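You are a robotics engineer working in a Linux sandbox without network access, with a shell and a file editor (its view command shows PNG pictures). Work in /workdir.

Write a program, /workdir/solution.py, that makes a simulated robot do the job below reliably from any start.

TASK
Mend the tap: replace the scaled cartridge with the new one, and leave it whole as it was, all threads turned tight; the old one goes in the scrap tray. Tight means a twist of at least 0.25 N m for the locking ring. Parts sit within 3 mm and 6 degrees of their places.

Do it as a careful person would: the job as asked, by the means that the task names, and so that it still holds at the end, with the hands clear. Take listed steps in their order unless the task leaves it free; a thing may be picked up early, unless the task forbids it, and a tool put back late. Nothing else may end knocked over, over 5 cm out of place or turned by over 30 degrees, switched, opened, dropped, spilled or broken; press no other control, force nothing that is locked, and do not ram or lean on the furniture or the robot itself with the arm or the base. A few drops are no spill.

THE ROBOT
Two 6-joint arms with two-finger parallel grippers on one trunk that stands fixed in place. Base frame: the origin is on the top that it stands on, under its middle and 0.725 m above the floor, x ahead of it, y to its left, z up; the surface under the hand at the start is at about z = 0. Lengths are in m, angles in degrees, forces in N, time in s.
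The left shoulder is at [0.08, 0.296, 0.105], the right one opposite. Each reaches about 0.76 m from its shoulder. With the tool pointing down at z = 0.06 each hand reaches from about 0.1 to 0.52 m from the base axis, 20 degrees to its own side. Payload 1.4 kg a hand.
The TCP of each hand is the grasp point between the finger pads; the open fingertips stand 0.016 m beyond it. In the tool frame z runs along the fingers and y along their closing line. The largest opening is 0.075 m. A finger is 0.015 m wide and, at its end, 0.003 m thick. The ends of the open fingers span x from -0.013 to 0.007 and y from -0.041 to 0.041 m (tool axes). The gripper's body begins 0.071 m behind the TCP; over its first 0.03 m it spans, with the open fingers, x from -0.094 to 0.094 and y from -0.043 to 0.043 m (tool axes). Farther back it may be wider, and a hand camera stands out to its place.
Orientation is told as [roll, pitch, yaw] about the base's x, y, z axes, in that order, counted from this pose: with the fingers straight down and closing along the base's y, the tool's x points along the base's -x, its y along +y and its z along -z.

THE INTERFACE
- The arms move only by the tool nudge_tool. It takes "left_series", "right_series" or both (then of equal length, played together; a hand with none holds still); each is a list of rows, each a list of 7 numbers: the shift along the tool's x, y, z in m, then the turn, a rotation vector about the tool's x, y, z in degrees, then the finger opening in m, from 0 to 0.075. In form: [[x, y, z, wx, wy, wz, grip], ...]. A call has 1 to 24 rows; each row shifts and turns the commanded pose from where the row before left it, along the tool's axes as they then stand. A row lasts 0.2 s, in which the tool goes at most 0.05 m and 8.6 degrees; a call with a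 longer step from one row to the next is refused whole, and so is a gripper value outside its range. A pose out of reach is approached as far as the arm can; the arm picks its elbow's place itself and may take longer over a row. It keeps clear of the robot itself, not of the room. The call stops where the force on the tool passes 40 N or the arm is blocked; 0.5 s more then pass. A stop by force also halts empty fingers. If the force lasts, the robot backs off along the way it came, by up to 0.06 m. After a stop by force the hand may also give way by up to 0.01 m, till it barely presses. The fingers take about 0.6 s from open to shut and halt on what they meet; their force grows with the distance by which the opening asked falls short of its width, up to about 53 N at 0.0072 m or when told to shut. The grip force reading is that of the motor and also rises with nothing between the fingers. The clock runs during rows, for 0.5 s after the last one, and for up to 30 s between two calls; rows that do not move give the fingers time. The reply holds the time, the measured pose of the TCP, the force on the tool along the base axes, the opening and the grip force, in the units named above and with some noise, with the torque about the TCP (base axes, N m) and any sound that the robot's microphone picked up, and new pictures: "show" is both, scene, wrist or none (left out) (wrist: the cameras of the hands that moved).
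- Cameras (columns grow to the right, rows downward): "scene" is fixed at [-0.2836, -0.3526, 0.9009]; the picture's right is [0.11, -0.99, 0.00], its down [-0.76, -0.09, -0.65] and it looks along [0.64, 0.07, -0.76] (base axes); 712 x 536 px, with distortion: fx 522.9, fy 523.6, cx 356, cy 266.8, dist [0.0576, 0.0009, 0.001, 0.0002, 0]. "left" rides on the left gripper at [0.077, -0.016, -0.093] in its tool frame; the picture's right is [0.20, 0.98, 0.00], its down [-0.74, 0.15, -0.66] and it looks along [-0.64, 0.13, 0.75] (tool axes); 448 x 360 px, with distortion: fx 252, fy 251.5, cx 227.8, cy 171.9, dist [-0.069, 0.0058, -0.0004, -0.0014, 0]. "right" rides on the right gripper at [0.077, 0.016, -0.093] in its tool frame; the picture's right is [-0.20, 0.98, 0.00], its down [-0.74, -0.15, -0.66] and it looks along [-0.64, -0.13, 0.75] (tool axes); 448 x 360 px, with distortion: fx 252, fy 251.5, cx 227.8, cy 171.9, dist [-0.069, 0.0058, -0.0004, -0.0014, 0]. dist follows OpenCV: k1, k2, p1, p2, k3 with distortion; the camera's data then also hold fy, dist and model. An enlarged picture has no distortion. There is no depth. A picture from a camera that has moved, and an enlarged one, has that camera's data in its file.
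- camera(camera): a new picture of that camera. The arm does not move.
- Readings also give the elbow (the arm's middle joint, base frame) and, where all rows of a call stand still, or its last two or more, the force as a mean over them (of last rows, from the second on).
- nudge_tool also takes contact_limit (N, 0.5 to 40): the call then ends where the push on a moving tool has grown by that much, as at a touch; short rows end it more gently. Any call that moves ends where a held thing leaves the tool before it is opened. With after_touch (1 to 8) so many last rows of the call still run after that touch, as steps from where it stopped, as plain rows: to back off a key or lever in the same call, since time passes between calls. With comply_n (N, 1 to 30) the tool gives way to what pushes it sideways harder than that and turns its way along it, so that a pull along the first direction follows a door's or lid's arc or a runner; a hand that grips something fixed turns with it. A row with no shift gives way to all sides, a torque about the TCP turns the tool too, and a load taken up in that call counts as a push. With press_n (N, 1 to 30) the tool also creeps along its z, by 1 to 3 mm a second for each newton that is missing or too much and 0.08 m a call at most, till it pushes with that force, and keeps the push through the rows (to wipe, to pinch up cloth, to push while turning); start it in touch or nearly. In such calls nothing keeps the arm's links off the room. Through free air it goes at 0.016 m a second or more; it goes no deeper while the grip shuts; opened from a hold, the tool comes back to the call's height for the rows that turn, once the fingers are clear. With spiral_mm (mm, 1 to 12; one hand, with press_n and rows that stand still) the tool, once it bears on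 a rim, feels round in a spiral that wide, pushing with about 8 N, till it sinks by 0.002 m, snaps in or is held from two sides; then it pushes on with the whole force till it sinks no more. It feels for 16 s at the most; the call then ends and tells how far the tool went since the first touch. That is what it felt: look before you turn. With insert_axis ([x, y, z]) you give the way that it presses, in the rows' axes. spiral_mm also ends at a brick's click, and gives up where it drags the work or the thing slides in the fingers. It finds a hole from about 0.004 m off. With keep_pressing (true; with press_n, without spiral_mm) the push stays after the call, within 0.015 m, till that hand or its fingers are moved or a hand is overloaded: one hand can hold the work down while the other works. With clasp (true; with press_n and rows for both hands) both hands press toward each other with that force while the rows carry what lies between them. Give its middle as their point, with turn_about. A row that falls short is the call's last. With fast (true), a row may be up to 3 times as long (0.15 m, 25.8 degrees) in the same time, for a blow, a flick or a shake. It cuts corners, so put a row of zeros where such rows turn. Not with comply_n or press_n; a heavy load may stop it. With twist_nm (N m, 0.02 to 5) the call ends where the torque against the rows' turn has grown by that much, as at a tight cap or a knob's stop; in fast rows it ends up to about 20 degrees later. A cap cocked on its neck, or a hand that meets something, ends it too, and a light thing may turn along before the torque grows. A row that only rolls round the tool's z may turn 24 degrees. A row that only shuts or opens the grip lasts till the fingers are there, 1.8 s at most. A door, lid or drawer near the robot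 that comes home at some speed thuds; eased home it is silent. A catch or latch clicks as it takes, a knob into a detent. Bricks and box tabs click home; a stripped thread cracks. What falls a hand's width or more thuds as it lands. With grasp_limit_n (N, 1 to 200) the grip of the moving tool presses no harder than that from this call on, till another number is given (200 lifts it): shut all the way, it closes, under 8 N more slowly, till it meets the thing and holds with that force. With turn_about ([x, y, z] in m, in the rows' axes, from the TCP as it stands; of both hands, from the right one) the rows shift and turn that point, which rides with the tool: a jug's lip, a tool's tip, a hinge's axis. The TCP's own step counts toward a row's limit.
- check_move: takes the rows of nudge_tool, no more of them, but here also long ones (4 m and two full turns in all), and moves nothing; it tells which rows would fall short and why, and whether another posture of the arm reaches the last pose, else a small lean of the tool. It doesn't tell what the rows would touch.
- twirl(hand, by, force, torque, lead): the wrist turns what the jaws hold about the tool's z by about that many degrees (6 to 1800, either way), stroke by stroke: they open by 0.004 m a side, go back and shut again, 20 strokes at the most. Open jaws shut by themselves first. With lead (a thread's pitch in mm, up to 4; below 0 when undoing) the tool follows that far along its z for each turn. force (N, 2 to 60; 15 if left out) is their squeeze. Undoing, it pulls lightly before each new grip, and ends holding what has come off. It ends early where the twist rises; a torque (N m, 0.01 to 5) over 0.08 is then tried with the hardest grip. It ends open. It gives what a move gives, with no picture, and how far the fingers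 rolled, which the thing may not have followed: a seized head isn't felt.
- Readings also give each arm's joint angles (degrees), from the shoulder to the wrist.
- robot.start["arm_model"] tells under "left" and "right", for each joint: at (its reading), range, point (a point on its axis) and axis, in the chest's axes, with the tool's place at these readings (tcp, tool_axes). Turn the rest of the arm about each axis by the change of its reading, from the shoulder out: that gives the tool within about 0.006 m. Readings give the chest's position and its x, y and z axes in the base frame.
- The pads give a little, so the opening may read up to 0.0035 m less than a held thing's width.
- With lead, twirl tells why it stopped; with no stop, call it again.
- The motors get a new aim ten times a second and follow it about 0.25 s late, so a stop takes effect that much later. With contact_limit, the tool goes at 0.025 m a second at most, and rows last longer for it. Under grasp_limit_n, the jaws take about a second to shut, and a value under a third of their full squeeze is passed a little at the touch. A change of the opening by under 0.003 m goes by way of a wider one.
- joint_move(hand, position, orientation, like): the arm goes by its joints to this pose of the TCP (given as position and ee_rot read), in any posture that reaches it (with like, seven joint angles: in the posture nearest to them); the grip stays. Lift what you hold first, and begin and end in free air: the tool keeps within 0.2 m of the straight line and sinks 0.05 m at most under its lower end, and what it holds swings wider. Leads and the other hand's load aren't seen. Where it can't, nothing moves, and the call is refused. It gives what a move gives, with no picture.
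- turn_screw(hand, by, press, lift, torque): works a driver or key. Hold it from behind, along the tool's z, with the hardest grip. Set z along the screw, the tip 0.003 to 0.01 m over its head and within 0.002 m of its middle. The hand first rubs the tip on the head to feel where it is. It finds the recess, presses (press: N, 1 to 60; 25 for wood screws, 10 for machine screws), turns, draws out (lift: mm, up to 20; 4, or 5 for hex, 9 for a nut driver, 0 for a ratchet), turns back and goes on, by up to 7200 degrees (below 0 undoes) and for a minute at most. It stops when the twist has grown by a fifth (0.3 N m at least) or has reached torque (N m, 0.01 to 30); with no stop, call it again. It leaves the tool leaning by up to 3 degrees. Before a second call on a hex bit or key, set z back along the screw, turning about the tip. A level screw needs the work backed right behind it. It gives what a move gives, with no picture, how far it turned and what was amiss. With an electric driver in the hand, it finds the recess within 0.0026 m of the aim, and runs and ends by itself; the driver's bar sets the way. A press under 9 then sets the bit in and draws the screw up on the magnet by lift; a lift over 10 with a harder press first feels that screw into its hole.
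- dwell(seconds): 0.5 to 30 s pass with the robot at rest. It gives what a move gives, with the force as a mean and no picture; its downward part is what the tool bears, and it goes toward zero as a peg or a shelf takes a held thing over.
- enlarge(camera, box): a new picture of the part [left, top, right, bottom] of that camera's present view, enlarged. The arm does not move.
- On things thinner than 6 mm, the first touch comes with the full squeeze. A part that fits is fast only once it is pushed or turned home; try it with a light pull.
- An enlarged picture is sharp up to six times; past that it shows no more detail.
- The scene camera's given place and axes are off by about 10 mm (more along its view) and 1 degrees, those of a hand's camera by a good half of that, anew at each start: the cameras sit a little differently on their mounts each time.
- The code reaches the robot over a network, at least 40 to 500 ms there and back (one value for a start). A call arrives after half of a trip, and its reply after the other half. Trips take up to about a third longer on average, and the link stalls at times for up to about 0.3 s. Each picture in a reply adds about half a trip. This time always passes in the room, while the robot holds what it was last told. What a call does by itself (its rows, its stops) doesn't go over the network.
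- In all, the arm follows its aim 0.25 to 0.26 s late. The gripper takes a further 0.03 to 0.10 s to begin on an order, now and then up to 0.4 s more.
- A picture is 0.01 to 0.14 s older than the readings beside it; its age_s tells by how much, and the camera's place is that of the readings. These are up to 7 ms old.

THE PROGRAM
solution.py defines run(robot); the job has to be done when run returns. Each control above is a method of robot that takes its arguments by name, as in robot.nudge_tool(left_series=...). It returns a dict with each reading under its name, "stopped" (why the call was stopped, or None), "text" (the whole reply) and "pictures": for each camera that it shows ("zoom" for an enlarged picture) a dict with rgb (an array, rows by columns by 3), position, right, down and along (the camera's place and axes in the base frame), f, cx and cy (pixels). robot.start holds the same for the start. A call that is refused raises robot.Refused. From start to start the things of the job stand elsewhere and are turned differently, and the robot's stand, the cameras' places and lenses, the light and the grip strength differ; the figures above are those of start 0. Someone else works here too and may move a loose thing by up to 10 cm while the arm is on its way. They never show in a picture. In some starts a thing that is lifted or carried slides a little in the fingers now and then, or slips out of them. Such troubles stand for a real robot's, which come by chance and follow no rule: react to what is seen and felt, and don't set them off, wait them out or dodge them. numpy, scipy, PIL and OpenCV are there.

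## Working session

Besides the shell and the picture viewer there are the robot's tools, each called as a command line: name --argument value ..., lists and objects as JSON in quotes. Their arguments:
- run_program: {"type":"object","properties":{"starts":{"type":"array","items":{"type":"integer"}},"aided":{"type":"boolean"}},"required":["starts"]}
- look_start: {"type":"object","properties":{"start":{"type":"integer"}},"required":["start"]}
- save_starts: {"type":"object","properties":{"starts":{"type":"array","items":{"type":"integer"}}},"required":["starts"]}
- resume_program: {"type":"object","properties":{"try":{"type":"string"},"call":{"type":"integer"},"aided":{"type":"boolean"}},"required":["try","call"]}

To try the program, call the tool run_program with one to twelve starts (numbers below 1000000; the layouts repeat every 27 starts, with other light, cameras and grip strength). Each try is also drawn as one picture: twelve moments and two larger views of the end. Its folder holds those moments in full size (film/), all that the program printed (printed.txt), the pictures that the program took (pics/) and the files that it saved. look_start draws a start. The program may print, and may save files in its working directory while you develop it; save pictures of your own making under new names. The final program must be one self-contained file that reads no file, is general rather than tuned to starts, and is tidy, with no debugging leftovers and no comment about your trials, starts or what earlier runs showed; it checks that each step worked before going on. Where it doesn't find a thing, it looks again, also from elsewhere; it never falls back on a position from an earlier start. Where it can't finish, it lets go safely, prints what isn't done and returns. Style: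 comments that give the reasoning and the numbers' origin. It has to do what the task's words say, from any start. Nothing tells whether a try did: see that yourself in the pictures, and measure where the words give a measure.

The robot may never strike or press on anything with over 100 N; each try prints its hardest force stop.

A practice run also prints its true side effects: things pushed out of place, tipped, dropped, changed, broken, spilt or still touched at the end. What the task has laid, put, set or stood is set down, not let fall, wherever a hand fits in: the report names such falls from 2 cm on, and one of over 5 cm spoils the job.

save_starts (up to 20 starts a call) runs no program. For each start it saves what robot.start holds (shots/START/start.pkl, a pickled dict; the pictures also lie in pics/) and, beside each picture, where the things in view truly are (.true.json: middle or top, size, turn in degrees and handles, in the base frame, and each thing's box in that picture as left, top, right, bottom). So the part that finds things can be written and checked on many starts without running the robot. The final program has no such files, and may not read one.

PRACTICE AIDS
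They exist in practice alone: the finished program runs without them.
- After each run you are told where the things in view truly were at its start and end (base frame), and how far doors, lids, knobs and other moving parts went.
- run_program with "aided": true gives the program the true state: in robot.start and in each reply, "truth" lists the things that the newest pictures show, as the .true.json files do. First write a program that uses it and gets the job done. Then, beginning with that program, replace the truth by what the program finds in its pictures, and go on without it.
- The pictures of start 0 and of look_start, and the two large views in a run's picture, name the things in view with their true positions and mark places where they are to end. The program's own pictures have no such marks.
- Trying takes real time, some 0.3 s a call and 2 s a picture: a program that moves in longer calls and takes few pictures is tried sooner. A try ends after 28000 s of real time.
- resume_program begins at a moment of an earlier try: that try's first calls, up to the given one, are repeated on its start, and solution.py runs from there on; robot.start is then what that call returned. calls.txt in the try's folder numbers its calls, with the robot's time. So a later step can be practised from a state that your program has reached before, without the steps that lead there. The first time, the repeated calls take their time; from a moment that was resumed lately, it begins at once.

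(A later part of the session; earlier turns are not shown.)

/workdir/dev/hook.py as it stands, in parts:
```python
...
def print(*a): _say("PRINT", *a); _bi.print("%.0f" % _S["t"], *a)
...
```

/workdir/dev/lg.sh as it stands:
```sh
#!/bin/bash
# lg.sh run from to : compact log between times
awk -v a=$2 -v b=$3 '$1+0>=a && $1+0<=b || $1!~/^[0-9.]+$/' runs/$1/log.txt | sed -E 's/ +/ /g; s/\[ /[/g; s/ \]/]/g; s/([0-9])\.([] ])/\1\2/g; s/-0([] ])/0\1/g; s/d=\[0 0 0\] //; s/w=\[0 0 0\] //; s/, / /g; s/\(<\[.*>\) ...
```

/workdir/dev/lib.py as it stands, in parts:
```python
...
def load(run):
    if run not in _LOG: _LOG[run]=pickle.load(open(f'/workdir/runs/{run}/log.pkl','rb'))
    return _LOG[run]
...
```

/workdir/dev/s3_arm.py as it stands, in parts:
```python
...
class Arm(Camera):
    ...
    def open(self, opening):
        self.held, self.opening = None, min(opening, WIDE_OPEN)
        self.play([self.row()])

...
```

run_program --starts '[27,28,29,30,31,37,38,39,43,51,52,53]' --aided true

```text
start 27: the program ran to its end; ended at 511 s after 409 calls; force stops 0; side effects: none; picture: runs/016_start27/film.png
truly, at the start (base frame, m): new cartridge middle [0.151, 0.062, 0.033], turned -75.0 degrees; cover dome middle [0.301, -0.124, 0.07], turned -45.0 degrees; tap handle middle [0.281, -0.144, 0.103], turned -45.0 degrees; scrap tray top [0.433, -0.524, 0.004], turned -76.0 degrees; scrap tray middle [0.433, -0.524, 0.011], turned -76.0 degrees; leaflet middle [0.557, 0.132, 0.133], turned -34.0 degrees
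truly, at the end (base frame, m): cover dome middle [0.301, -0.124, 0.07], turned -24.0 degrees; tap handle middle [0.281, -0.144, 0.103], turned -45.0 degrees; scaled cartridge middle [0.43, -0.526, 0.037], turned -109.0 degrees; scrap tray top [0.433, -0.524, 0.004], turned -76.0 degrees; scrap tray middle [0.433, -0.524, 0.011], turned -76.0 degrees; leaflet middle [0.557, 0.132, 0.133], turned -34.0 degrees
228 Trouble: the new cartridge is not where it was.
510 The tap is mended.

start 28: the program ran to its end; ended at 559 s after 389 calls; force stops 0; side effects: none; picture: runs/016_start28/film.png
truly, at the start (base frame, m): new cartridge middle [0.366, -0.091, 0.033], turned 138.0 degrees; cover dome middle [0.265, -0.159, 0.07], turned -45.0 degrees; tap handle middle [0.245, -0.179, 0.103], turned -45.0 degrees; scrap tray top [0.46, -0.586, 0.004], turned -23.0 degrees; scrap tray middle [0.46, -0.586, 0.011], turned -23.0 degrees; leaflet middle [0.584, 0.014, 0.133], turned -41.0 degrees
truly, at the end (base frame, m): cover dome middle [0.265, -0.159, 0.07], turned -47.0 degrees; tap handle middle [0.245, -0.179, 0.103], turned -45.0 degrees; scaled cartridge middle [0.46, -0.588, 0.037], turned -110.0 degrees; scrap tray top [0.46, -0.586, 0.004], turned -23.0 degrees; leaflet middle [0.584, 0.014, 0.133], turned -41.0 degrees; scrap tray middle [0.46, -0.586, 0.011], turned -23.0 degrees
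559 The tap is mended.

start 29: the program ran to its end; ended at 627 s after 441 calls; force stops 0; side effects: none; picture: runs/016_start29/film.png
truly, at the start (base frame, m): new cartridge middle [0.382, 0.277, 0.033], turned -86.0 degrees; cover dome middle [0.275, -0.15, 0.07], turned -90.0 degrees; tap handle middle [0.247, -0.15, 0.103], turned -90.0 degrees; scrap tray top [0.076, -0.554, 0.004], turned -135.0 degrees; leaflet middle [0.654, -0.263, 0.133], turned -80.0 degrees; scrap tray middle [0.076, -0.554, 0.011], turned -135.0 degrees
truly, at the end (base frame, m): new cartridge middle [0.275, -0.15, 0.075], turned -173.0 degrees; locking ring middle [0.275, -0.15, 0.069], turned -66.0 degrees; cover dome middle [0.275, -0.15, 0.07], turned -82.0 degrees; tap handle middle [0.247, -0.15, 0.103], turned -90.0 degrees; scaled cartridge middle [0.073, -0.559, 0.037], turned 147.0 degrees; scrap tray top [0.076, -0.554, 0.004], turned -135.0 degrees; scrap tray middle [0.076, -0.554, 0.011], turned -135.0 degrees; leaflet middle [0.654, -0.263, 0.133], turned -80.0 degrees
627 The tap is mended.

start 30: the program ran to its end; ended at 924 s after 684 calls; force stops 0; side effects: none; picture: runs/016_start30/film.png
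truly, at the start (base frame, m): new cartridge middle [0.15, -0.194, 0.033], turned -129.0 degrees; cover dome middle [0.075, -0.1, 0.07], turned 90.0 degrees; tap handle middle [0.103, -0.1, 0.103], turned 90.0 degrees; scrap tray top [0.274, 0.252, 0.004], turned 93.0 degrees; scrap tray middle [0.274, 0.252, 0.011], turned 93.0 degrees
truly, at the end (base frame, m): new cartridge middle [0.075, -0.1, 0.075], turned -66.0 degrees; locking ring middle [0.075, -0.1, 0.071], turned 114.0 degrees; cover dome middle [0.318, -0.24, 0.018], turned 71.0 degrees; tap handle middle [0.289, -0.126, 0.013], turned 113.0 degrees; scaled cartridge middle [0.274, 0.252, 0.037], turned 148.0 degrees; scrap tray top [0.274, 0.252, 0.004], turned 93.0 degrees; scrap tray middle [0.274, 0.252, 0.011], turned 93.0 degrees
246 Trouble: the scaled cartridge slipped.
470 Trouble: the fingers did not close on the locking ring.
693 Trouble: the fingers did not close on the locking ring.
914 Trouble: the fingers did not close on the locking ring.
924 Not done: refit the locking ring.
924 Not done: refit the cover dome.
924 Not done: refit the handle.

start 31: the program ran to its end; ended at 707 s after 408 calls; force stops 0; side effects: none; picture: runs/016_start31/film.png
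truly, at the start (base frame, m): new cartridge middle [0.103, -0.064, 0.033], turned 162.0 degrees; cover dome middle [0.371, -0.194, 0.07], turned -45.0 degrees; tap handle middle [0.351, -0.214, 0.103], turned -45.0 degrees; scrap tray top [0.553, -0.442, 0.004], turned -63.0 degrees; scrap tray middle [0.553, -0.442, 0.011], turned -63.0 degrees; leaflet middle [0.614, 0.06, 0.133], turned -49.0 degrees
truly, at the end (base frame, m): cover dome middle [0.371, -0.194, 0.07], turned -46.0 degrees; tap handle middle [0.351, -0.214, 0.103], turned -45.0 degrees; scaled cartridge middle [0.55, -0.441, 0.037], turned -93.0 degrees; scrap tray top [0.553, -0.442, 0.004], turned -63.0 degrees; leaflet middle [0.614, 0.06, 0.133], turned -49.0 degrees; scrap tray middle [0.553, -0.442, 0.011], turned -63.0 degrees
707 The tap is mended.

start 37: the program ran to its end; ended at 697 s after 401 calls; force stops 0; side effects: none; picture: runs/016_start37/film.png
truly, at the start (base frame, m): new cartridge middle [0.148, 0.094, 0.033], turned -110.0 degrees; cover dome middle [0.275, 0.15, 0.07], turned -90.0 degrees; tap handle middle [0.247, 0.15, 0.103], turned -90.0 degrees; scrap tray top [0.229, -0.287, 0.004], turned -64.0 degrees; scrap tray middle [0.229, -0.287, 0.011], turned -64.0 degrees; leaflet middle [0.614, 0.039, 0.133], turned -100.0 degrees
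truly, at the end (base frame, m): new cartridge middle [0.275, 0.151, 0.075], turned -61.0 degrees; cover dome middle [0.275, 0.15, 0.07], turned -94.0 degrees; tap handle middle [0.247, 0.15, 0.103], turned -90.0 degrees; scaled cartridge middle [0.22, -0.287, 0.037], turned 134.0 degrees; scrap tray top [0.229, -0.287, 0.004], turned -64.0 degrees; scrap tray middle [0.229, -0.287, 0.011], turned -64.0 degrees
697 The tap is mended.

start 38: the program ran to its end; ended at 586 s after 457 calls; force stops 0; side effects: none; picture: runs/016_start38/film.png
truly, at the start (base frame, m): new cartridge middle [0.019, -0.114, 0.033], turned 5.0 degrees; cover dome middle [0.125, -0.15, 0.07], turned 90.0 degrees; tap handle middle [0.153, -0.15, 0.103], turned 90.0 degrees; scrap tray top [0.308, 0.235, 0.004], turned 117.0 degrees; scrap tray middle [0.308, 0.235, 0.011], turned 117.0 degrees
truly, at the end (base frame, m): cover dome middle [0.125, -0.15, 0.07], turned 125.0 degrees; tap handle middle [0.153, -0.15, 0.103], turned 90.0 degrees; scaled cartridge middle [0.311, 0.234, 0.037], turned 130.0 degrees; scrap tray top [0.308, 0.235, 0.004], turned 117.0 degrees; scrap tray middle [0.308, 0.235, 0.011], turned 117.0 degrees
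586 The tap is mended.

start 39: the program ran to its end; ended at 571 s after 417 calls; force stops 0; side effects: none; picture: runs/016_start39/film.png
truly, at the start (base frame, m): new cartridge middle [0.137, 0.023, 0.033], turned -75.0 degrees; cover dome middle [0.124, 0.159, 0.07], turned 45.0 degrees; tap handle middle [0.144, 0.139, 0.103], turned 45.0 degrees; scrap tray top [0.561, 0.315, 0.004], turned 72.0 degrees; scrap tray middle [0.561, 0.315, 0.011], turned 72.0 degrees
truly, at the end (base frame, m): cover dome middle [0.124, 0.159, 0.07], turned 46.0 degrees; tap handle middle [0.144, 0.139, 0.103], turned 45.0 degrees; scaled cartridge middle [0.561, 0.32, 0.037], turned 108.0 degrees; scrap tray top [0.561, 0.315, 0.004], turned 72.0 degrees; leaflet middle [-0.059, 0.487, 0.133], turned 29.0 degrees; scrap tray middle [0.561, 0.315, 0.011], turned 72.0 degrees
571 The tap is mended.

start 43: the program ran to its end; ended at 555 s after 376 calls; force stops 0; side effects: none; picture: runs/016_start43/film.png
truly, at the start (base frame, m): new cartridge middle [0.092, 0.04, 0.033], turned 117.0 degrees; cover dome middle [0.23, -0.194, 0.07], turned -45.0 degrees; tap handle middle [0.21, -0.214, 0.103], turned -45.0 degrees; scrap tray top [0.372, -0.45, 0.004], turned -74.0 degrees; scrap tray middle [0.372, -0.45, 0.011], turned -74.0 degrees; leaflet middle [0.372, 0.071, 0.133], turned -42.0 degrees
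truly, at the end (base frame, m): cover dome middle [0.23, -0.194, 0.07], turned -37.0 degrees; tap handle middle [0.21, -0.214, 0.103], turned -45.0 degrees; scaled cartridge middle [0.372, -0.451, 0.037], turned -102.0 degrees; scrap tray top [0.372, -0.45, 0.004], turned -74.0 degrees; leaflet middle [0.372, 0.071, 0.133], turned -42.0 degrees; scrap tray middle [0.372, -0.45, 0.011], turned -74.0 degrees
555 The tap is mended.

start 51: the program ran to its end; ended at 558 s after 435 calls; force stops 0; side effects: none; picture: runs/016_start51/film.png
truly, at the start (base frame, m): new cartridge middle [0.238, 0.249, 0.033], turned -137.0 degrees; cover dome middle [0.275, -0.05, 0.07], turned -90.0 degrees; tap handle middle [0.247, -0.05, 0.103], turned -90.0 degrees; leaflet middle [0.621, -0.159, 0.133], turned -72.0 degrees; scrap tray middle [0.196, -0.443, 0.011], turned -65.0 degrees
truly, at the end (base frame, m): new cartridge middle [0.275, -0.05, 0.075], turned 122.0 degrees; cover dome middle [0.275, -0.05, 0.07], turned -92.0 degrees; tap handle middle [0.247, -0.05, 0.103], turned -90.0 degrees; scaled cartridge middle [0.19, -0.437, 0.037], turned 176.0 degrees; scrap tray top [0.196, -0.443, 0.004], turned -65.0 degrees; scrap tray middle [0.196, -0.443, 0.011], turned -65.0 degrees; leaflet middle [0.621, -0.159, 0.133], turned -72.0 degrees
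558 The tap is mended.

start 52: the program ran to its end; ended at 695 s after 409 calls; force stops 0; side effects: none; picture: runs/016_start52/film.png
truly, at the start (base frame, m): new cartridge middle [0.187, 0.115, 0.033], turned 177.0 degrees; cover dome middle [0.23, -0.053, 0.07], turned -45.0 degrees; tap handle middle [0.21, -0.073, 0.103], turned -45.0 degrees; scrap tray top [0.351, -0.461, 0.004], turned -49.0 degrees; scrap tray middle [0.351, -0.461, 0.011], turned -49.0 degrees; leaflet middle [0.46, 0.103, 0.133], turned -40.0 degrees
truly, at the end (base frame, m): cover dome middle [0.23, -0.053, 0.07], turned -27.0 degrees; tap handle middle [0.21, -0.073, 0.103], turned -45.0 degrees; scaled cartridge middle [0.349, -0.464, 0.037], turned -132.0 degrees; scrap tray top [0.351, -0.461, 0.004], turned -49.0 degrees; scrap tray middle [0.351, -0.461, 0.011], turned -49.0 degrees; leaflet middle [0.46, 0.103, 0.133], turned -40.0 degrees
352 Trouble: the locking ring is not where it was.
694 The tap is mended.

start 53: the program ran to its end; ended at 583 s after 386 calls; force stops 0; side effects: none; picture: runs/016_start53/film.png
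truly, at the start (base frame, m): new cartridge middle [0.213, -0.01, 0.033], turned -130.0 degrees; cover dome middle [0.371, -0.194, 0.07], turned -45.0 degrees; tap handle middle [0.351, -0.214, 0.103], turned -45.0 degrees; scrap tray top [0.496, -0.534, 0.004], turned -54.0 degrees; leaflet middle [0.592, 0.052, 0.133], turned -58.0 degrees; scrap tray middle [0.496, -0.534, 0.011], turned -54.0 degrees
truly, at the end (base frame, m): cover dome middle [0.371, -0.194, 0.07], turned -51.0 degrees; tap handle middle [0.351, -0.215, 0.103], turned -45.0 degrees; scaled cartridge middle [0.503, -0.539, 0.037], turned -103.0 degrees; scrap tray top [0.496, -0.534, 0.004], turned -54.0 degrees; leaflet middle [0.592, 0.052, 0.133], turned -58.0 degrees; scrap tray middle [0.496, -0.534, 0.011], turned -54.0 degrees
583 The tap is mended.
```

```bash
cd /workdir
mkdir -p dev/old16; cp dev/s?_*.py dev/hook.py dev/old16/; dev/lg.sh 016_start30 395 500 210
```

```text
 395.6 #323 r 1r g=68 -> p=[67.4 -77.5 87.5] e=[4.6 1.9 -38.7] F=[0.0 0.0 0.0] Tz=0.04 o=67.4
 397.4 #324 r 10r w=[0 0 -226.8] g=68 -> p=[66.9 -79.7 85.1] e=[-1.4 -4.6 91.3] F=[-0.5 -1.3 -0.7] Tz=-0.02 o=67.4
 397.4 SEE_ON_TAP locking ring
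 397.4 seek v95 0.87/100 [-0.2 -0.2 -0.1][0 0 0.1] -> <[67.8 -73.6 5.8][-1.7 -4.4 93]>
 397.4 seek v95 seated 0.77/89 [-0.1 0.2 -7.1][0.1 0.8 0] -> <[66.1 -78.3 64.3][-1.6 -3.7 93]>
 397.4 = <[-0.1 0.2 58.7][0.1 0.8 0]>
 399.5 #326 r 1r d=[0.1 1.1 -1.2] w=[0.1 0.1 0] g=68 -> p=[66.9 -79.2 84.8] e=[-1.3 -4.5 91.4] F=[-0.3 0.7 -0.1] Tz=0.0 o=67.4
 400.3 #327 r 1r d=[0.6 1.1 -1.6] w=[0.3 0 0.1] g=68 -> p=[66.9 -79.2 84.8] e=[-1.3 -4.5 91.4] F=[-0.1 -1.0 -0.3] Tz=-0.04 o=67.4
 401.7 #328 r 1r g=0 gl50 -> p=[65.4 -79.1 84.6] e=[-1.0 -4.5 91.4] F=[0.8 0.3 -0.9] Tz=-0.01 o=49.3
 401.7 = 0.004936
 402.5 #329 r 1r d=[0 0 3] g=0 -> p=[65.3 -78.8 84.4] e=[-1.0 -4.6 91.5] F=[-0.2 0.9 2.6] Tz=-0.01 o=49.3
 406.5 #330 r 24r w=[0 0 200] g=0 tw0.45 -> p=[67.8 -83.6 85.4] e=[3.6 1.7 -38.9] F=[0.7 -2.4 5.0] Tz=0.08 o=49.2
 406.5 REGRIP_RING 100
 407.6 #331 r 1r g=68 -> p=[69 -79.8 84.2] e=[4.3 2.2 -39.6] F=[-0.4 -0.1 1.1] Tz=0.04 o=68.1
 409.5 #332 r 10r w=[0 0 -227.3] g=68 -> p=[70 -78.3 82.1] e=[-1.1 -4.7 92.2] F=[1.1 -1.7 -1.2] Tz=-0.03 o=68.1
 409.5 SEE_ON_TAP locking ring
 409.5 seek v96 0.82/93 [0 0.4 -0.6][0 0.1 -0.2] -> <[67.4 -73.5 5.2][-1.6 -4.3 92.8]>
 409.5 seek v96 seated 0.67/78 [-0.1 0.2 -7.7][0 0.5 0] -> <[65.8 -78.1 63.2][-1.7 -3.8 92.8]>
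 409.5 = <[-0.1 0.2 58.1][0 0.5 0]>
 412.0 #334 r 1r d=[0.9 4.5 -3.2] w=[0.5 0.4 0] g=68 -> p=[70.1 -78.2 82.1] e=[-1.1 -4.7 92.3] F=[-0.1 -0.6 0.0] Tz=-0.01 o=68.1
 412.8 #335 r 1r d=[1 4.6 -3.2] w=[0.5 0.4 0.1] g=68 -> p=[70 -78.2 82.1] e=[-1.1 -4.7 92.3] F=[-0.7 -0.1 0.4] Tz=-0.03 o=68.1
 414.2 #336 r 1r g=0 gl50 -> p=[66.5 -78.2 81.7] e=[-0.1 -4.7 92.5] F=[0.1 -0.3 -0.2] Tz=-0.08 o=49.1
 414.2 = 0.004336
 415.1 #337 r 1r d=[0 0 3] g=0 -> p=[65.8 -78.1 81.7] e=[-0.1 -4.7 92.6] F=[-0.4 0.4 2.4] Tz=-0.04 o=49.1
 419.1 #338 r 24r w=[0 0 200] g=0 tw0.45 -> p=[68.4 -83.7 82.6] e=[3.7 1.6 -38.7] F=[-0.3 -3.8 4.3] Tz=0.04 o=48.6
 419.1 REGRIP_RING 100
 420.1 #339 r 1r g=68 -> p=[69.9 -79.8 80.6] e=[4.3 2.2 -39.8] F=[-0.2 -0.8 0.2] Tz=0.03 o=67.8
 422.1 #340 r 10r w=[0 0 -227.2] g=68 -> p=[70.9 -79.3 79.6] e=[-1.0 -4.6 92.6] F=[0.0 -1.8 -1.0] Tz=-0.03 o=67.8
 422.1 SEE_ON_TAP locking ring
 422.1 seek v97 0.83/95 [-0.5 -0.2 0.1][-0.1 0 0.1] -> <[67.7 -74 5.3][-1.7 -4.3 93]>
 422.1 seek v97 seated 0.71/79 [-0.1 0.2 -8.2][0 0.5 0] -> <[66 -78.5 62.7][-1.7 -3.8 92.9]>
 422.1 = <[-0.1 0.2 57.6][0 0.5 0]>
 424.4 #342 r 1r d=[0.2 5.2 -5.2] w=[0.7 0.3 0] g=68 -> p=[70.8 -79.2 79.6] e=[-1.0 -4.6 92.6] F=[0.5 -0.2 -0.6] Tz=0.0 o=67.8
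 425.2 #343 r 1r d=[0.3 5.1 -5.2] w=[0.7 0.3 0] g=68 -> p=[70.8 -79.2 79.6] e=[-1.0 -4.6 92.6] F=[-0.4 -1.3 -1.1] Tz=-0.01 o=67.8
 426.6 #344 r 1r g=0 gl50 -> p=[66.7 -79.1 79.7] e=[0.0 -4.7 93.0] F=[-1.8 -1.3 0.2] Tz=-0.03 o=49.0
 426.6 = 0.003814
 427.4 #345 r 1r d=[0 0 3] g=0 -> p=[66.6 -78.9 79.6] e=[0.0 -4.7 93.0] F=[-1.9 -0.4 1.7] Tz=-0.01 o=49.0
 431.4 #346 r 24r w=[0 0 200] g=0 tw0.45 -> p=[68 -83.6 80.8] e=[3.6 1.9 -38.4] F=[-1.8 -3.3 4.6] Tz=0.03 o=49.2
 431.4 REGRIP_RING 100
 432.4 #347 r 1r g=68 -> p=[70.6 -78.8 79] e=[4.5 2.5 -40.1] F=[-0.9 0.1 0.4] Tz=0.07 o=68.0
 434.4 #348 r 10r w=[0 0 -227.4] g=68 -> p=[71.6 -79.3 76.8] e=[-0.9 -4.7 92.6] F=[0.6 -2.6 -1.3] Tz=0.03 o=68.0
 434.4 SEE_ON_TAP locking ring
 434.4 seek v98 0.83/94 [-0.3 0.3 0.2][0 0.1 0] -> <[67.4 -74.4 5.4][-1.7 -4.2 93]>
 434.4 seek v98 seated 0.75/80 [-0.2 0.2 -8.6][-0.1 0.5 0] -> <[65.7 -78.9 62.4][-1.7 -3.7 92.9]>
 434.4 = <[-0.2 0.2 57.2][-0.1 0.5 0]>
 436.8 #350 r 1r d=[0.1 6.2 -7.7] w=[0.8 0.5 0] g=68 -> p=[71.7 -79.3 76.8] e=[-0.9 -4.7 92.6] F=[0.1 0.4 0.2] Tz=-0.03 o=68.0
 437.6 #351 r 1r d=[0.1 6.3 -7.7] w=[0.8 0.5 0] g=68 -> p=[71.7 -79.3 76.8] e=[-0.9 -4.7 92.6] F=[0.2 -0.7 0.1] Tz=0.0 o=68.0
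 439.0 #352 r 1r g=0 gl50 -> p=[66.8 -79.1 76.3] e=[0.3 -4.5 93.0] F=[-0.6 -1.6 -0.5] Tz=-0.01 o=49.6
 439.0 = 0.003425
 439.8 #353 r 1r d=[0 0 3] g=0 -> p=[66.3 -78.7 76.2] e=[0.3 -4.6 93.1] F=[-1.3 1.6 2.6] Tz=0.01 o=49.6
 443.8 #354 r 24r w=[0 0 200] g=0 tw0.45 -> p=[68.2 -83.5 76.7] e=[3.0 2.5 -39.4] F=[-2.2 -3.4 2.9] Tz=0.07 o=49.1
 443.8 REGRIP_RING 100
 445.0 #355 r 1r g=68 -> p=[71.3 -78.2 75.8] e=[3.8 2.8 -40.9] F=[-1.6 -0.8 0.6] Tz=-0.02 o=68.2
 447.1 #356 r 10r w=[0 0 -228] g=68 -> p=[72.9 -78.9 74.4] e=[-1.0 -4.7 93.1] F=[0.7 -0.7 -0.7] Tz=0.01 o=68.2
 447.1 SEE_ON_TAP locking ring
 447.1 seek v99 0.84/95 [0 -0.1 0][0 0 0] -> <[67.5 -74.4 5.4][-1.7 -4.2 93]>
 447.1 seek v99 seated 0.75/75 [-0.2 0.2 -9.1][-0.1 0.4 0] -> <[65.9 -78.8 61.9][-1.8 -3.8 93]>
 447.1 = <[-0.2 0.2 56.7][-0.1 0.4 0]>
 449.7 #358 r 1r d=[0.2 7.3 -9.6] w=[0.7 0.5 0] g=68 -> p=[72.8 -78.8 74.4] e=[-1.0 -4.7 93.1] F=[-0.3 -1.2 -0.8] Tz=-0.01 o=68.2
 450.5 #359 r 1r d=[0.3 7.2 -9.6] w=[0.7 0.5 0] g=68 -> p=[72.8 -78.8 74.5] e=[-1.0 -4.7 93.1] F=[0.8 -1.3 1.5] Tz=0.01 o=68.2
 451.7 #360 r 1r g=0 gl50 -> p=[67.3 -78.8 73.8] e=[1.0 -4.7 92.9] F=[-2.5 1.6 0.7] Tz=-0.05 o=49.5
 451.7 = 0.002877
 452.5 #361 r 1r d=[0 0 3] g=0 -> p=[67.1 -78.8 73.7] e=[0.9 -4.7 93.0] F=[-1.5 -0.5 1.9] Tz=-0.02 o=49.5
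 456.5 #362 r 24r w=[0 0 200] g=0 tw0.45 -> p=[68.6 -84 74.4] e=[3.1 2.9 -38.0] F=[-3.7 -3.2 2.1] Tz=0.16 o=49.1
 456.5 REGRIP_RING 100
 457.5 #363 r 1r g=68 -> p=[72.6 -80.9 72.7] e=[3.0 2.9 -41.6] F=[-0.3 0.1 0.0] Tz=0.07 o=67.9
 459.6 #364 r 10r w=[0 0 -228.4] g=68 -> p=[74.5 -78.3 71.3] e=[-0.7 -4.8 93.9] F=[0.0 -0.5 0.4] Tz=-0.01 o=68.3
 459.6 SEE_ON_TAP locking ring
 459.6 seek v100 0.84/95 [-0.5 -0.1 -0.4][-0.1 0 -0.1] -> <[67.7 -74.8 5][-1.8 -4.2 92.9]>
 459.6 seek v100 seated 0.77/73 [-0.3 0.2 -9.6][-0.2 0.4 0] -> <[66 -79.2 61][-2 -3.7 92.9]>
 459.6 = <[-0.3 0.2 56.2][-0.2 0.4 0]>
 462.1 #366 r 1r d=[0.7 8.9 -11.9] w=[1.2 0.7 0] g=68 -> p=[74.5 -78.3 71.3] e=[-0.7 -4.8 93.9] F=[-0.6 -1.3 -0.4] Tz=0.0 o=68.1
 462.9 #367 r 1r d=[0.7 8.9 -11.9] w=[1.2 0.7 0] g=68 -> p=[74.5 -78.3 71.3] e=[-0.7 -4.8 93.9] F=[0.5 -0.8 -0.4] Tz=-0.06 o=68.1
 468.5 #368 r 1r g=0 gl50 -> p=[69.2 -78.9 70.6] e=[0.9 -4.8 94.2] F=[-1.9 0.9 -1.3] Tz=-0.09 o=53.6
 469.8 #369 r 1r g=66 -> p=[72.6 -78.5 70.9] e=[-0.2 -4.8 94.5] F=[-0.1 -0.4 0.1] Tz=0.01 o=65.9
 469.8 PRINT Trouble: the fingers did not close on the locking ring.
 469.8 RECOVER locking ring
 470.6 #370 r 1r g=66 -> p=[72.7 -78.4 70.9] e=[-0.2 -4.8 94.5] F=[-0.1 -0.9 -1.5] Tz=-0.06 o=65.9
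 472.2 #371 r 5r d=[-5 -0.2 -59.8] g=66 -> p=[73.5 -77.6 127.5] e=[-0.5 -4.5 95.0] F=[0.3 0.3 -0.7] Tz=0.03 o=65.9
 472.2 HOVER right [67.7 -74.8 5]
 473.9 #373 r 4r d=[52.4 12.3 -47.4] w=[0.7 -5.4 7] g=66 -> p=[65.9 -131.4 168.3] e=[-0.5 -10.7 88.3] F=[1.0 1.4 0.8] Tz=0.01 o=65.9
 473.9 CALIBRATE
 473.9 SEE_ON_TAP locking ring
 473.9 seek v102 0.84/123 [7 -3 4.3][-0.2 -0.7 -0.2] -> <[70.2 -68 9.9][-1.9 -4.9 92.7]>
 473.9 seek v102 seated 0.84/102 [0.4 0 -10.1][0 0.8 -1] -> <[68.6 -72.5 65.3][-1.9 -4.1 91.7]>
 473.9 = <[0.4 0 55.7][0 0.8 -1]>
 473.9 REFIT locking ring
 473.9 FETCH right locking ring .
 473.9 CHOOSE right locking ring <[68.6 -72.5 65.3][-1.9 -4.1 91.7]> 
 473.9 #376 check right hand would fall short: row 8 (row 8: the arm would meet the robot's body; short by 0.008 m and 0.0 degrees; another posture 
 473.9 = <[0 0 22][180 0 165]>
 473.9 PICK_UP right locking ring <[0 0 22][180 0 165]>
 478.5 #378 r 1r g=65 -> p=[66.1 -131.5 168.2] e=[-0.5 -10.6 88.1] F=[0.3 0.8 1.1] Tz=0.03 o=65.9
 480.3 #379 r 6r d=[-45.2 10.3 60.4] w=[2.3 5.9 11.3] g=65 -> p=[67.2 -79.5 119.7] e=[-0.3 -4.5 76.7] F=[-0.1 0.3 0.9] Tz=0.04 o=65.9
 480.3 seek v103 0.85/96 [-5 0.9 -4.5][-0.1 0.2 0.3] -> <[69.7 -72.7 4.9][-2.1 -4.7 93]>
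 482.6 #381 r 1r d=[2.2 0.6 7.4] w=[0.6 0.2 -0.2] g=65 -> p=[65.9 -81.9 111.4] e=[-1.0 -3.9 76.8] F=[0.4 0.2 0.2] Tz=0.02 o=65.9
 482.6 seek v104 0.87/108 [-0.3 0.8 -0.3][0 -0.1 0.1] -> <[68.9 -73 4.5][-2.1 -4.8 93]>
 484.5 #383 r 1r d=[-0.7 0.6 15.6] w=[-0.1 -0.5 -0.2] g=65 -> p=[66 -79.8 95.5] e=[-0.9 -4.5 76.8] F=[0.2 -0.1 1.1] Tz=0.01 o=65.9
 484.5 seek v105 0.84/102 [-0.5 0.5 0.9][0.4 0.4 -0.2] -> <[68.4 -73.5 5.4][-1.7 -4.4 92.9]>
 486.4 #385 r 1r d=[0 0.1 12.7] w=[-0.3 0.6 0] g=65 -> p=[66.8 -77.9 82.6] e=[-0.8 -4.2 76.8] F=[-0.3 -0.7 0.8] Tz=0.02 o=65.9
 487.3 #386 r 1r d=[1.1 0.2 -0.3] w=[-0.2 0.3 0] g=65 -> p=[66.7 -79.5 81.8] e=[-0.9 -3.9 76.8] F=[1.0 -0.9 0.1] Tz=-0.02 o=65.9
 487.3 seek v106 0.88/109 [-1.5 0.1 0.1][0.1 0.1 -0.2] -> <[68.4 -75.1 5.3][-1.6 -4.3 92.7]>
 489.6 #388 r 1r d=[0.8 0 -1.1] w=[-0.3 0.1 0.1] g=65 -> p=[66.3 -79.9 81.9] e=[-0.6 -3.9 76.9] F=[-0.7 -0.8 -0.2] Tz=-0.04 o=65.9
 490.4 #389 r 1r d=[0.3 -0.3 -0.9] w=[0 0.1 0.2] g=65 -> p=[66.9 -80.2 82.2] e=[-0.6 -4.0 76.9] F=[-0.3 0.9 0.5] Tz=0.0 o=65.9
 490.4 seek v107 0.86/107 [-0.1 -0.2 0][0 0 0] -> <[68.5 -75.2 5.3][-1.6 -4.3 92.7]>
 493.1 #391 r 1r g=0 gl50 -> p=[66.5 -80.7 82.2] e=[-0.3 -3.8 76.7] F=[0.6 0.2 -1.1] Tz=0.03 o=49.4
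 493.1 UNSCREW
 493.1 REGRIP_RING -100
 494.2 #392 r 1r g=68 -> p=[66.4 -80.6 82.2] e=[-0.3 -3.8 76.7] F=[-0.5 -0.2 0.5] Tz=-0.02 o=68.0
 495.6 #393 r 4r w=[0 0 88.4] g=68 -> p=[66.8 -79.3 82.8] e=[3.9 -0.6 -11.5] F=[-0.3 2.3 0.4] Tz=0.01 o=68.0
 495.6 SEE_ON_TAP locking ring
 495.6 seek v108 0.88/136 [-3 -0.9 1.1][-0.4 0.7 -0.1] -> <[69.5 -78.2 6.3][-1.9 -3.6 92.6]>
 495.6 seek v108 seated 0.72/76 [-0.2 0 -9.8][0.6 -0.4 0] -> <[67.8 -82 62.1][-1.3 -4 92.6]>
 495.6 = <[-0.2 0 56][0.6 -0.4 0]>
 497.9 #395 r 1r d=[-1.1 -3.7 -1.5] w=[-0.1 -0.4 0] g=68 -> p=[66.5 -83.9 84] e=[3.9 -0.6 -11.8] F=[-0.2 0.4 -0.1] Tz=0.0 o=68.0
 499.3 #396 r 1r g=0 gl50 -> p=[66.5 -83.4 84.4] e=[4.3 -0.7 -11.8] F=[0.6 1.1 0.8] Tz=-0.01 o=49.3
 499.3 = 0.002188
```

```bash
cd /workdir; for r in runs/016_*; do echo $r; grep twist_nm $r/log.txt | sed -E 's/.*w=\[ *[-0-9.]+ +[-0-9.]+ +([-0-9.]+) *\].*e=\[[^,]*,[^,]*, ([-0-9.]+)\].*Tz=([-0-9.]+) o=[0-9.]+ ?(.{0,16}).*/\1 Tz\3 \4/' | tr '\n' '|'; echo; done
```

```text
runs/016_start27
200. Tz0.14 |200. Tz0.11 |200. Tz0.12 |200. Tz0.09 |200. Tz0.09 |120. Tz0.07 |120. Tz0.1 |120. Tz-0.16 stopped in row 1|30. Tz0.02 stopped in row 4|
runs/016_start28
200. Tz0.07 |200. Tz0.04 |200. Tz0.06 |200. Tz0.11 |200. Tz0.07 |120. Tz0.07 |120. Tz0.08 |120. Tz-0.14 stopped in row 9|30. Tz-0.02 stopped in row 4|
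runs/016_start29
200. Tz0.1 |200. Tz0.06 |200. Tz0.06 |200. Tz0.01 |200. Tz0.07 |120. Tz0.08 |120. Tz0.03 |120. Tz-0.05 stopped in row 1|30. Tz-0.04 stopped in row 4|
runs/016_start30
200. Tz0.09 |200. Tz0.08 |200. Tz0.04 |200. Tz0.03 |200. Tz0.07 |200. Tz0.16 |200. Tz0.04 |200. Tz0.03 |200. Tz0.01 |200. Tz0.04 |200. Tz0.05 |200. Tz0.01 |200. Tz0.12 |200. Tz0.0 |200. Tz0.0 |200. Tz0.02 |200. Tz0.05 |200. Tz0.04 |200. Tz0.11 |200. Tz0.13 |
runs/016_start31
200. Tz0.08 |200. Tz0.09 |200. Tz0.05 |200. Tz0.04 |200. Tz0.06 |120. Tz0.11 |120. Tz0.05 |120. Tz-0.19 stopped in row 1|30. Tz-0.04 stopped in row 5|
runs/016_start37
200. Tz0.05 |200. Tz0.08 |200. Tz0.05 |200. Tz0.08 |200. Tz0.05 |120. Tz0.03 |120. Tz0.03 |120. Tz-0.11 stopped in row 1|30. Tz-0.04 stopped in row 4|
runs/016_start38
200. Tz0.05 |200. Tz0.1 |200. Tz0.08 |200. Tz0.08 |200. Tz0.07 |120. Tz0.11 |120. Tz0.02 |120. Tz-0.11 stopped in row 1|30. Tz-0.03 stopped in row 4|
runs/016_start39
200. Tz0.04 |200. Tz0.05 |200. Tz0.05 |200. Tz0.08 |200. Tz0.04 |120. Tz0.09 |120. Tz0.08 |120. Tz-0.08 stopped in row 1|30. Tz0.04 stopped in row 4|
runs/016_start43
200. Tz0.01 |200. Tz0.07 |200. Tz0.08 |200. Tz0.08 |200. Tz0.09 |120. Tz0.09 |120. Tz0.09 |120. Tz-0.11 stopped in row 1|30. Tz-0.05 stopped in row 4|
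runs/016_start51
200. Tz0.04 |200. Tz0.09 |200. Tz0.08 |200. Tz0.08 |200. Tz0.05 |120. Tz0.08 |120. Tz0.06 |120. Tz-0.1 stopped in row 9|30. Tz-0.03 stopped in row 6|
runs/016_start52
200. Tz0.05 |200. Tz0.12 |200. Tz0.1 |200. Tz0.08 |200. Tz0.08 |120. Tz0.09 |120. Tz0.06 |120. Tz-0.09 stopped in row 1|30. Tz0.04 stopped in row 4|
runs/016_start53
200. Tz0.1 |200. Tz0.08 |200. Tz0.06 |200. Tz0.06 |200. Tz0.01 |120. Tz0.06 |120. Tz0.07 |120. Tz-0.42 stopped in row 1|30. Tz-0.06 stopped in row 1|
```

```bash
cd /workdir; grep -l crack runs/01[456]*/log.txt; cat > dev/tr.py <<'EOF'
exec(open('/workdir/dev/lib.py').read())
# tr.py run name... : when the true pose of a thing changed
L=load(sys.argv[1])
for name in sys.argv[2:]:
    last=None
    for i,e in enumerate(L['views']):
        t=next((t for k,t in (e['truth'] or {}).items() if name in k and 'centre' in t),None)
        if t and (last is None or np.abs(np.array(t['centre'])-last).max()>.0009):
            last=np.array(t['centre']);print(name,'v%d t%.0f'%(i,e['t']),last*1000,t['yaw'],t.get('tilt'),e['where'][-2:])
EOF
python3 dev/tr.py 016_start52 leaflet; grep -c " l [0-9]*r " runs/016_start52/log.txt; grep -n " l [0-9]*r " runs/016_start52/log.txt | cut -c1-170 | head
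```

```text
leaflet v0 t0 [460. 103. 133.] -40.0 0 ['find_tap']
3
414: 358.6  #210 l 1r d=[0. 0. 0.] w=[0. 0. 0.] g=75  -> p=[291.8 375.8 131.4] e=[0.1, 0.3, 0.0] F=[-0.5, -0.7, -0.1] Tz=0.03 o=75.0
415: 360.0  #211 l 2r d=[ 0.   0.  -8.6] w=[-0.  0. -0.] g=75  -> p=[290.7 376.  138.2] e=[0.1, 0.4, 0.1] F=[0.1, -0.5, -1.5] Tz=0.0 o=75.0
771: 694.1   #408 l 8r d=[ 48.8 -75.1 -38.8] w=[  0.1 -14.4  -0.3] g=75  -> p=[240.4 300.6 166.3] e=[0.1, -14.1, -0.3] F=[0.2, 0.9, 1.1] Tz=-0.03 o=75.0
```

```bash
cd /workdir; python3 dev/tr.py 016_start52 ring | head -20;  python3 dev/tr.py 016_start27 new | head -5; python3 dev/tr.py 016_start30 scaled | head -24; dev/lg.sh 016_start30 238 262 200
```

```text
ring v18 t70 [230. -53.  69.] -45.0 0 ['pick_up', 'track_tap']
ring v30 t139 [230. -53.  70.] 153.0 0 ['see_on_tap', 'track_tap']
ring v31 t152 [230. -53.  71.] -10.0 0 ['see_on_tap', 'track_tap']
ring v33 t180 [230. -53.  72.] 27.0 0 ['see_on_tap', 'track_tap']
ring v34 t192 [230. -53.  73.] -135.0 0 ['see_on_tap', 'track_tap']
ring v35 t207 [230. -53.  74.] 63.0 0 ['see_on_tap', 'track_tap']
ring v36 t220 [230. -54. 134.] -98.0 0 ['pick_up', 'track_held']
ring v37 t230 [ 412. -255.  163.] 112.0 10 ['park', 'set_down']
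ring v39 t233 [ 411. -255.   47.] 112.0 2 ['set_down', 'track_held']
ring v40 t249 [ 407. -256.   13.] 112.0 0 ['pick_up', 'track_tap']
ring v64 t352 [ 330. -291.   13.] 112.0 0 ['pick_up', 'track_loose']
ring v74 t388 [ 331. -293.   37.] 112.0 0 ['pick_up', 'track_held']
ring v75 t394 [229. -54. 143.] -176.0 1 ['put_on', 'track_held']
ring v77 t405 [229. -53.  90.] -176.0 1 ['put_on', 'track_held']
ring v79 t420 [230. -53.  74.] -176.0 0 ['see_on_tap', 'track_tap']
ring v80 t435 [230. -53.  73.] -15.0 0 ['see_on_tap', 'track_tap']
ring v82 t468 [230. -53.  72.] -53.0 0 ['see_on_tap', 'track_tap']
ring v83 t484 [230. -53.  71.] 107.0 0 ['see_on_tap', 'track_tap']
ring v84 t502 [230. -53.  70.] -93.0 0 ['see_on_tap', 'track_tap']
ring v86 t534 [230. -53.  69.] 29.0 0 ['see_on_tap', 'track_tap']
new v0 t0 [151.  62.  33.] -75.0 0 ['find_tap']
new v55 t228 [206.  55.  33.] -75.0 0 ['pick_up', 'track_loose']
new v64 t248 [207.  56.  55.] -75.0 0 ['pick_up', 'track_held']
new v65 t254 [ 299. -126.  118.] -118.0 1 ['put_on', 'track_held']
new v67 t256 [ 301. -124.  103.] -118.0 0 ['put_on', 'track_held']
scaled v13 t35 [  75. -100.   75.] 90.0 0 ['pick_up', 'track_held']
scaled v41 t212 [  75. -101.   75.] 89.0 0 ['pick_up', 'track_held']
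scaled v50 t249 [  75. -100.   83.] 91.0 0 ['recover', 'track_held']
scaled v51 t253 [251. -20. 125.] 71.0 6 ['park', 'set_down']
scaled v53 t255 [251. -20.  64.] 71.0 0 ['set_down', 'track_held']
scaled v54 t269 [250. -25.  33.] 71.0 0 ['hover', 'calibrate']
scaled v62 t286 [251. -25.  54.] 71.0 0 ['pick_up', 'track_held']
scaled v63 t291 [211. 257. 159.] 144.0 12 ['scrap', 'hover']
scaled v64 t293 [272. 250. 155.] 147.0 11 ['scrap', 'set_down']
scaled v66 t295 [280. 251.  69.] 148.0 1 ['set_down', 'track_held']
scaled v67 t304 [274. 252.  37.] 148.0 0 ['locate', 'hover']
 238.9 #178 r 1r d=[3.6 1 16.1] w=[0.2 0.3 -0.2] g=50 -> p=[67.8 -80 87.6] e=[-0.1 -5.4 77.8] F=[1.3 1.8 1.7] Tz=0.06 o=50.5
 238.9 seek v48 0.79/116 [-0.1 1.5 0.9][-0.1 -0.1 0.2] -> <[68.1 -73.3 5.6][-1.7 -5 93]>
 240.6 #180 r 1r d=[0.9 1.5 -0.7] w=[0.2 0.2 -0.1] g=50 -> p=[65.9 -81.2 86.8] e=[-0.4 -4.9 77.8] F=[0.8 -1.1 0.2] Tz=0.0 o=50.5
 241.4 #181 r 1r d=[-0.7 -0.1 -1.4] w=[-0.1 -0.3 -0.1] g=50 -> p=[66.1 -81.3 86.8] e=[-0.3 -4.9 77.7] F=[1.5 -0.1 -1.3] Tz=0.06 o=50.5
 241.4 seek v49 0.78/118 [-1.1 0.3 0.3][0 -0.1 -0.1] -> <[67.9 -74.5 5.8][-1.7 -5 92.9]>
 244.0 #183 r 1r g=0 gl30 -> p=[66.2 -80.8 87.2] e=[-0.3 -5.0 77.7] F=[-0.7 -0.2 0.3] Tz=0.0 o=33.4
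 244.0 LIFT_OFF 0.07
 246.5 #184 r 5r d=[0.1 0 -27.6] g=0 -> p=[65.2 -83.1 114.8] e=[-0.3 -4.9 77.6] F=[-0.7 -2.1 -0.3] Tz=0.03 o=7.9 STOP5
 246.5 PRINT Trouble: the scaled cartridge slipped.
 246.5 RECOVER scaled cartridge
 248.1 #185 r 5r g=0 -> p=[65 -83.3 114.8] e=[-0.3 -4.9 77.7] F=[0.2 -0.5 -0.1] Tz=0.01 o=7.9
 248.1 LIFT_OFF 0.08
 249.1 #186 r 2r d=[0.1 0 -9.9] g=0 -> p=[64.6 -84.2 122.2] e=[-0.4 -4.7 77.8] F=[1.1 -3.5 -3.1] Tz=0.04 o=7.9
 249.1 fit v50 old_cartridge 0.23/12 [-0.5 0.1 -0.1][0 0.2 0] -> <[65.4 -81.7 82.8][-1.7 -4.6 93]>
 249.1 seek v50 old_cartridge 0.47/36 [2.4 -0.8 -25.2][0 0 0] -> <[66.9 -76.7 58.1][-1.7 -4.9 93]>
 249.1 PARK right (right)
 249.1 FREE_SPOT (right) scaled cartridge ()
 249.1 = [250 -5 0]
 249.1 SET_DOWN right [250 -5 0] wood
 253.1 #189 r 10r d=[-136.1 -117.6 -19.2] w=[3.8 -5.7 20] g=0 -> p=[245.7 -11.6 165.4] e=[0.2 -10.1 57.4] F=[-3.3 -2.6 -3.1] Tz=0.0 o=7.9
 253.1 fit v52 old_cartridge 0.70/53 [-1.3 0.4 -0.4][0.4 1.9 0.2] -> <[252.4 -1 101.7][-2.2 -8.3 72.8]>
 253.1 seek v52 old_cartridge 0.82/64 [-0.5 0 -2.8][-0.2 0.6 0] -> <[253.3 0 99.5][-2.8 -9.6 72.7]>
 255.0 #192 r 2r d=[8.5 1.5 66.5] w=[1.5 5.4 0.1] g=0 -> p=[245.9 -6.6 103.9] e=[-0.8 -5.0 57.1] F=[0.5 -0.8 0.6] Tz=-0.01 o=7.9
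 255.0 fit v53 old_cartridge 0.78/61 [0 -0.1 -0.2][0 0.2 0] -> <[251.4 -0.7 36.8][-2.4 -4.2 72.2]>
 255.0 seek v53 old_cartridge 0.71/53 [-0.6 0.3 1.8][0.6 1.4 0] -> <[250.7 -1.3 38.8][-1.8 -3.1 72.1]>
 256.8 #194 r 2r d=[4.7 -0.8 23.1] w=[0.4 0.3 -0.1] g=0 -> p=[244.6 -9.5 79.3] e=[-1.6 -4.4 57.3] F=[-1.2 -2.5 -0.3] Tz=0.01 o=7.9
 256.8 PRESS [0 0 -1000] 0.05 5
 258.1 #195 r 4r d=[1.2 0.4 14.9] g=0 cl5 -> p=[244.9 -10.3 73.4] e=[-1.5 -4.4 57.2] F=[-0.6 -0.3 -0.5] Tz=-0.02 o=7.9 STOP4
 259.3 #196 r 4r d=[0.6 1.1 15] w=[0.1 0 -0.1] g=0 cl5 -> p=[244.2 -10.9 73.2] e=[-1.6 -4.2 57.2] F=[-0.4 -0.9 -0.7] Tz=0.0 o=7.9 STOP3
 259.3 LET_GO right
 260.6 #197 r 1r g=49 -> p=[244.8 -11.3 72.9] e=[-1.8 -4.2 57.2] F=[0.0 -0.4 0.7] Tz=0.02 o=48.6
 261.6 #198 r 2r d=[0 0 -24.5] g=49 -> p=[244.1 -12.4 94.5] e=[-1.7 -3.9 57.2] F=[-1.8 -2.6 -2.3] Tz=0.01 o=48.6
 261.6 SCRAP scaled cartridge
 261.6 FETCH left scaled cartridge .
 261.6 LOCATE left scaled cartridge
 261.6 HOVER left [248.8 -6.9 0]
 261.6 LOOKOUT right 0
```

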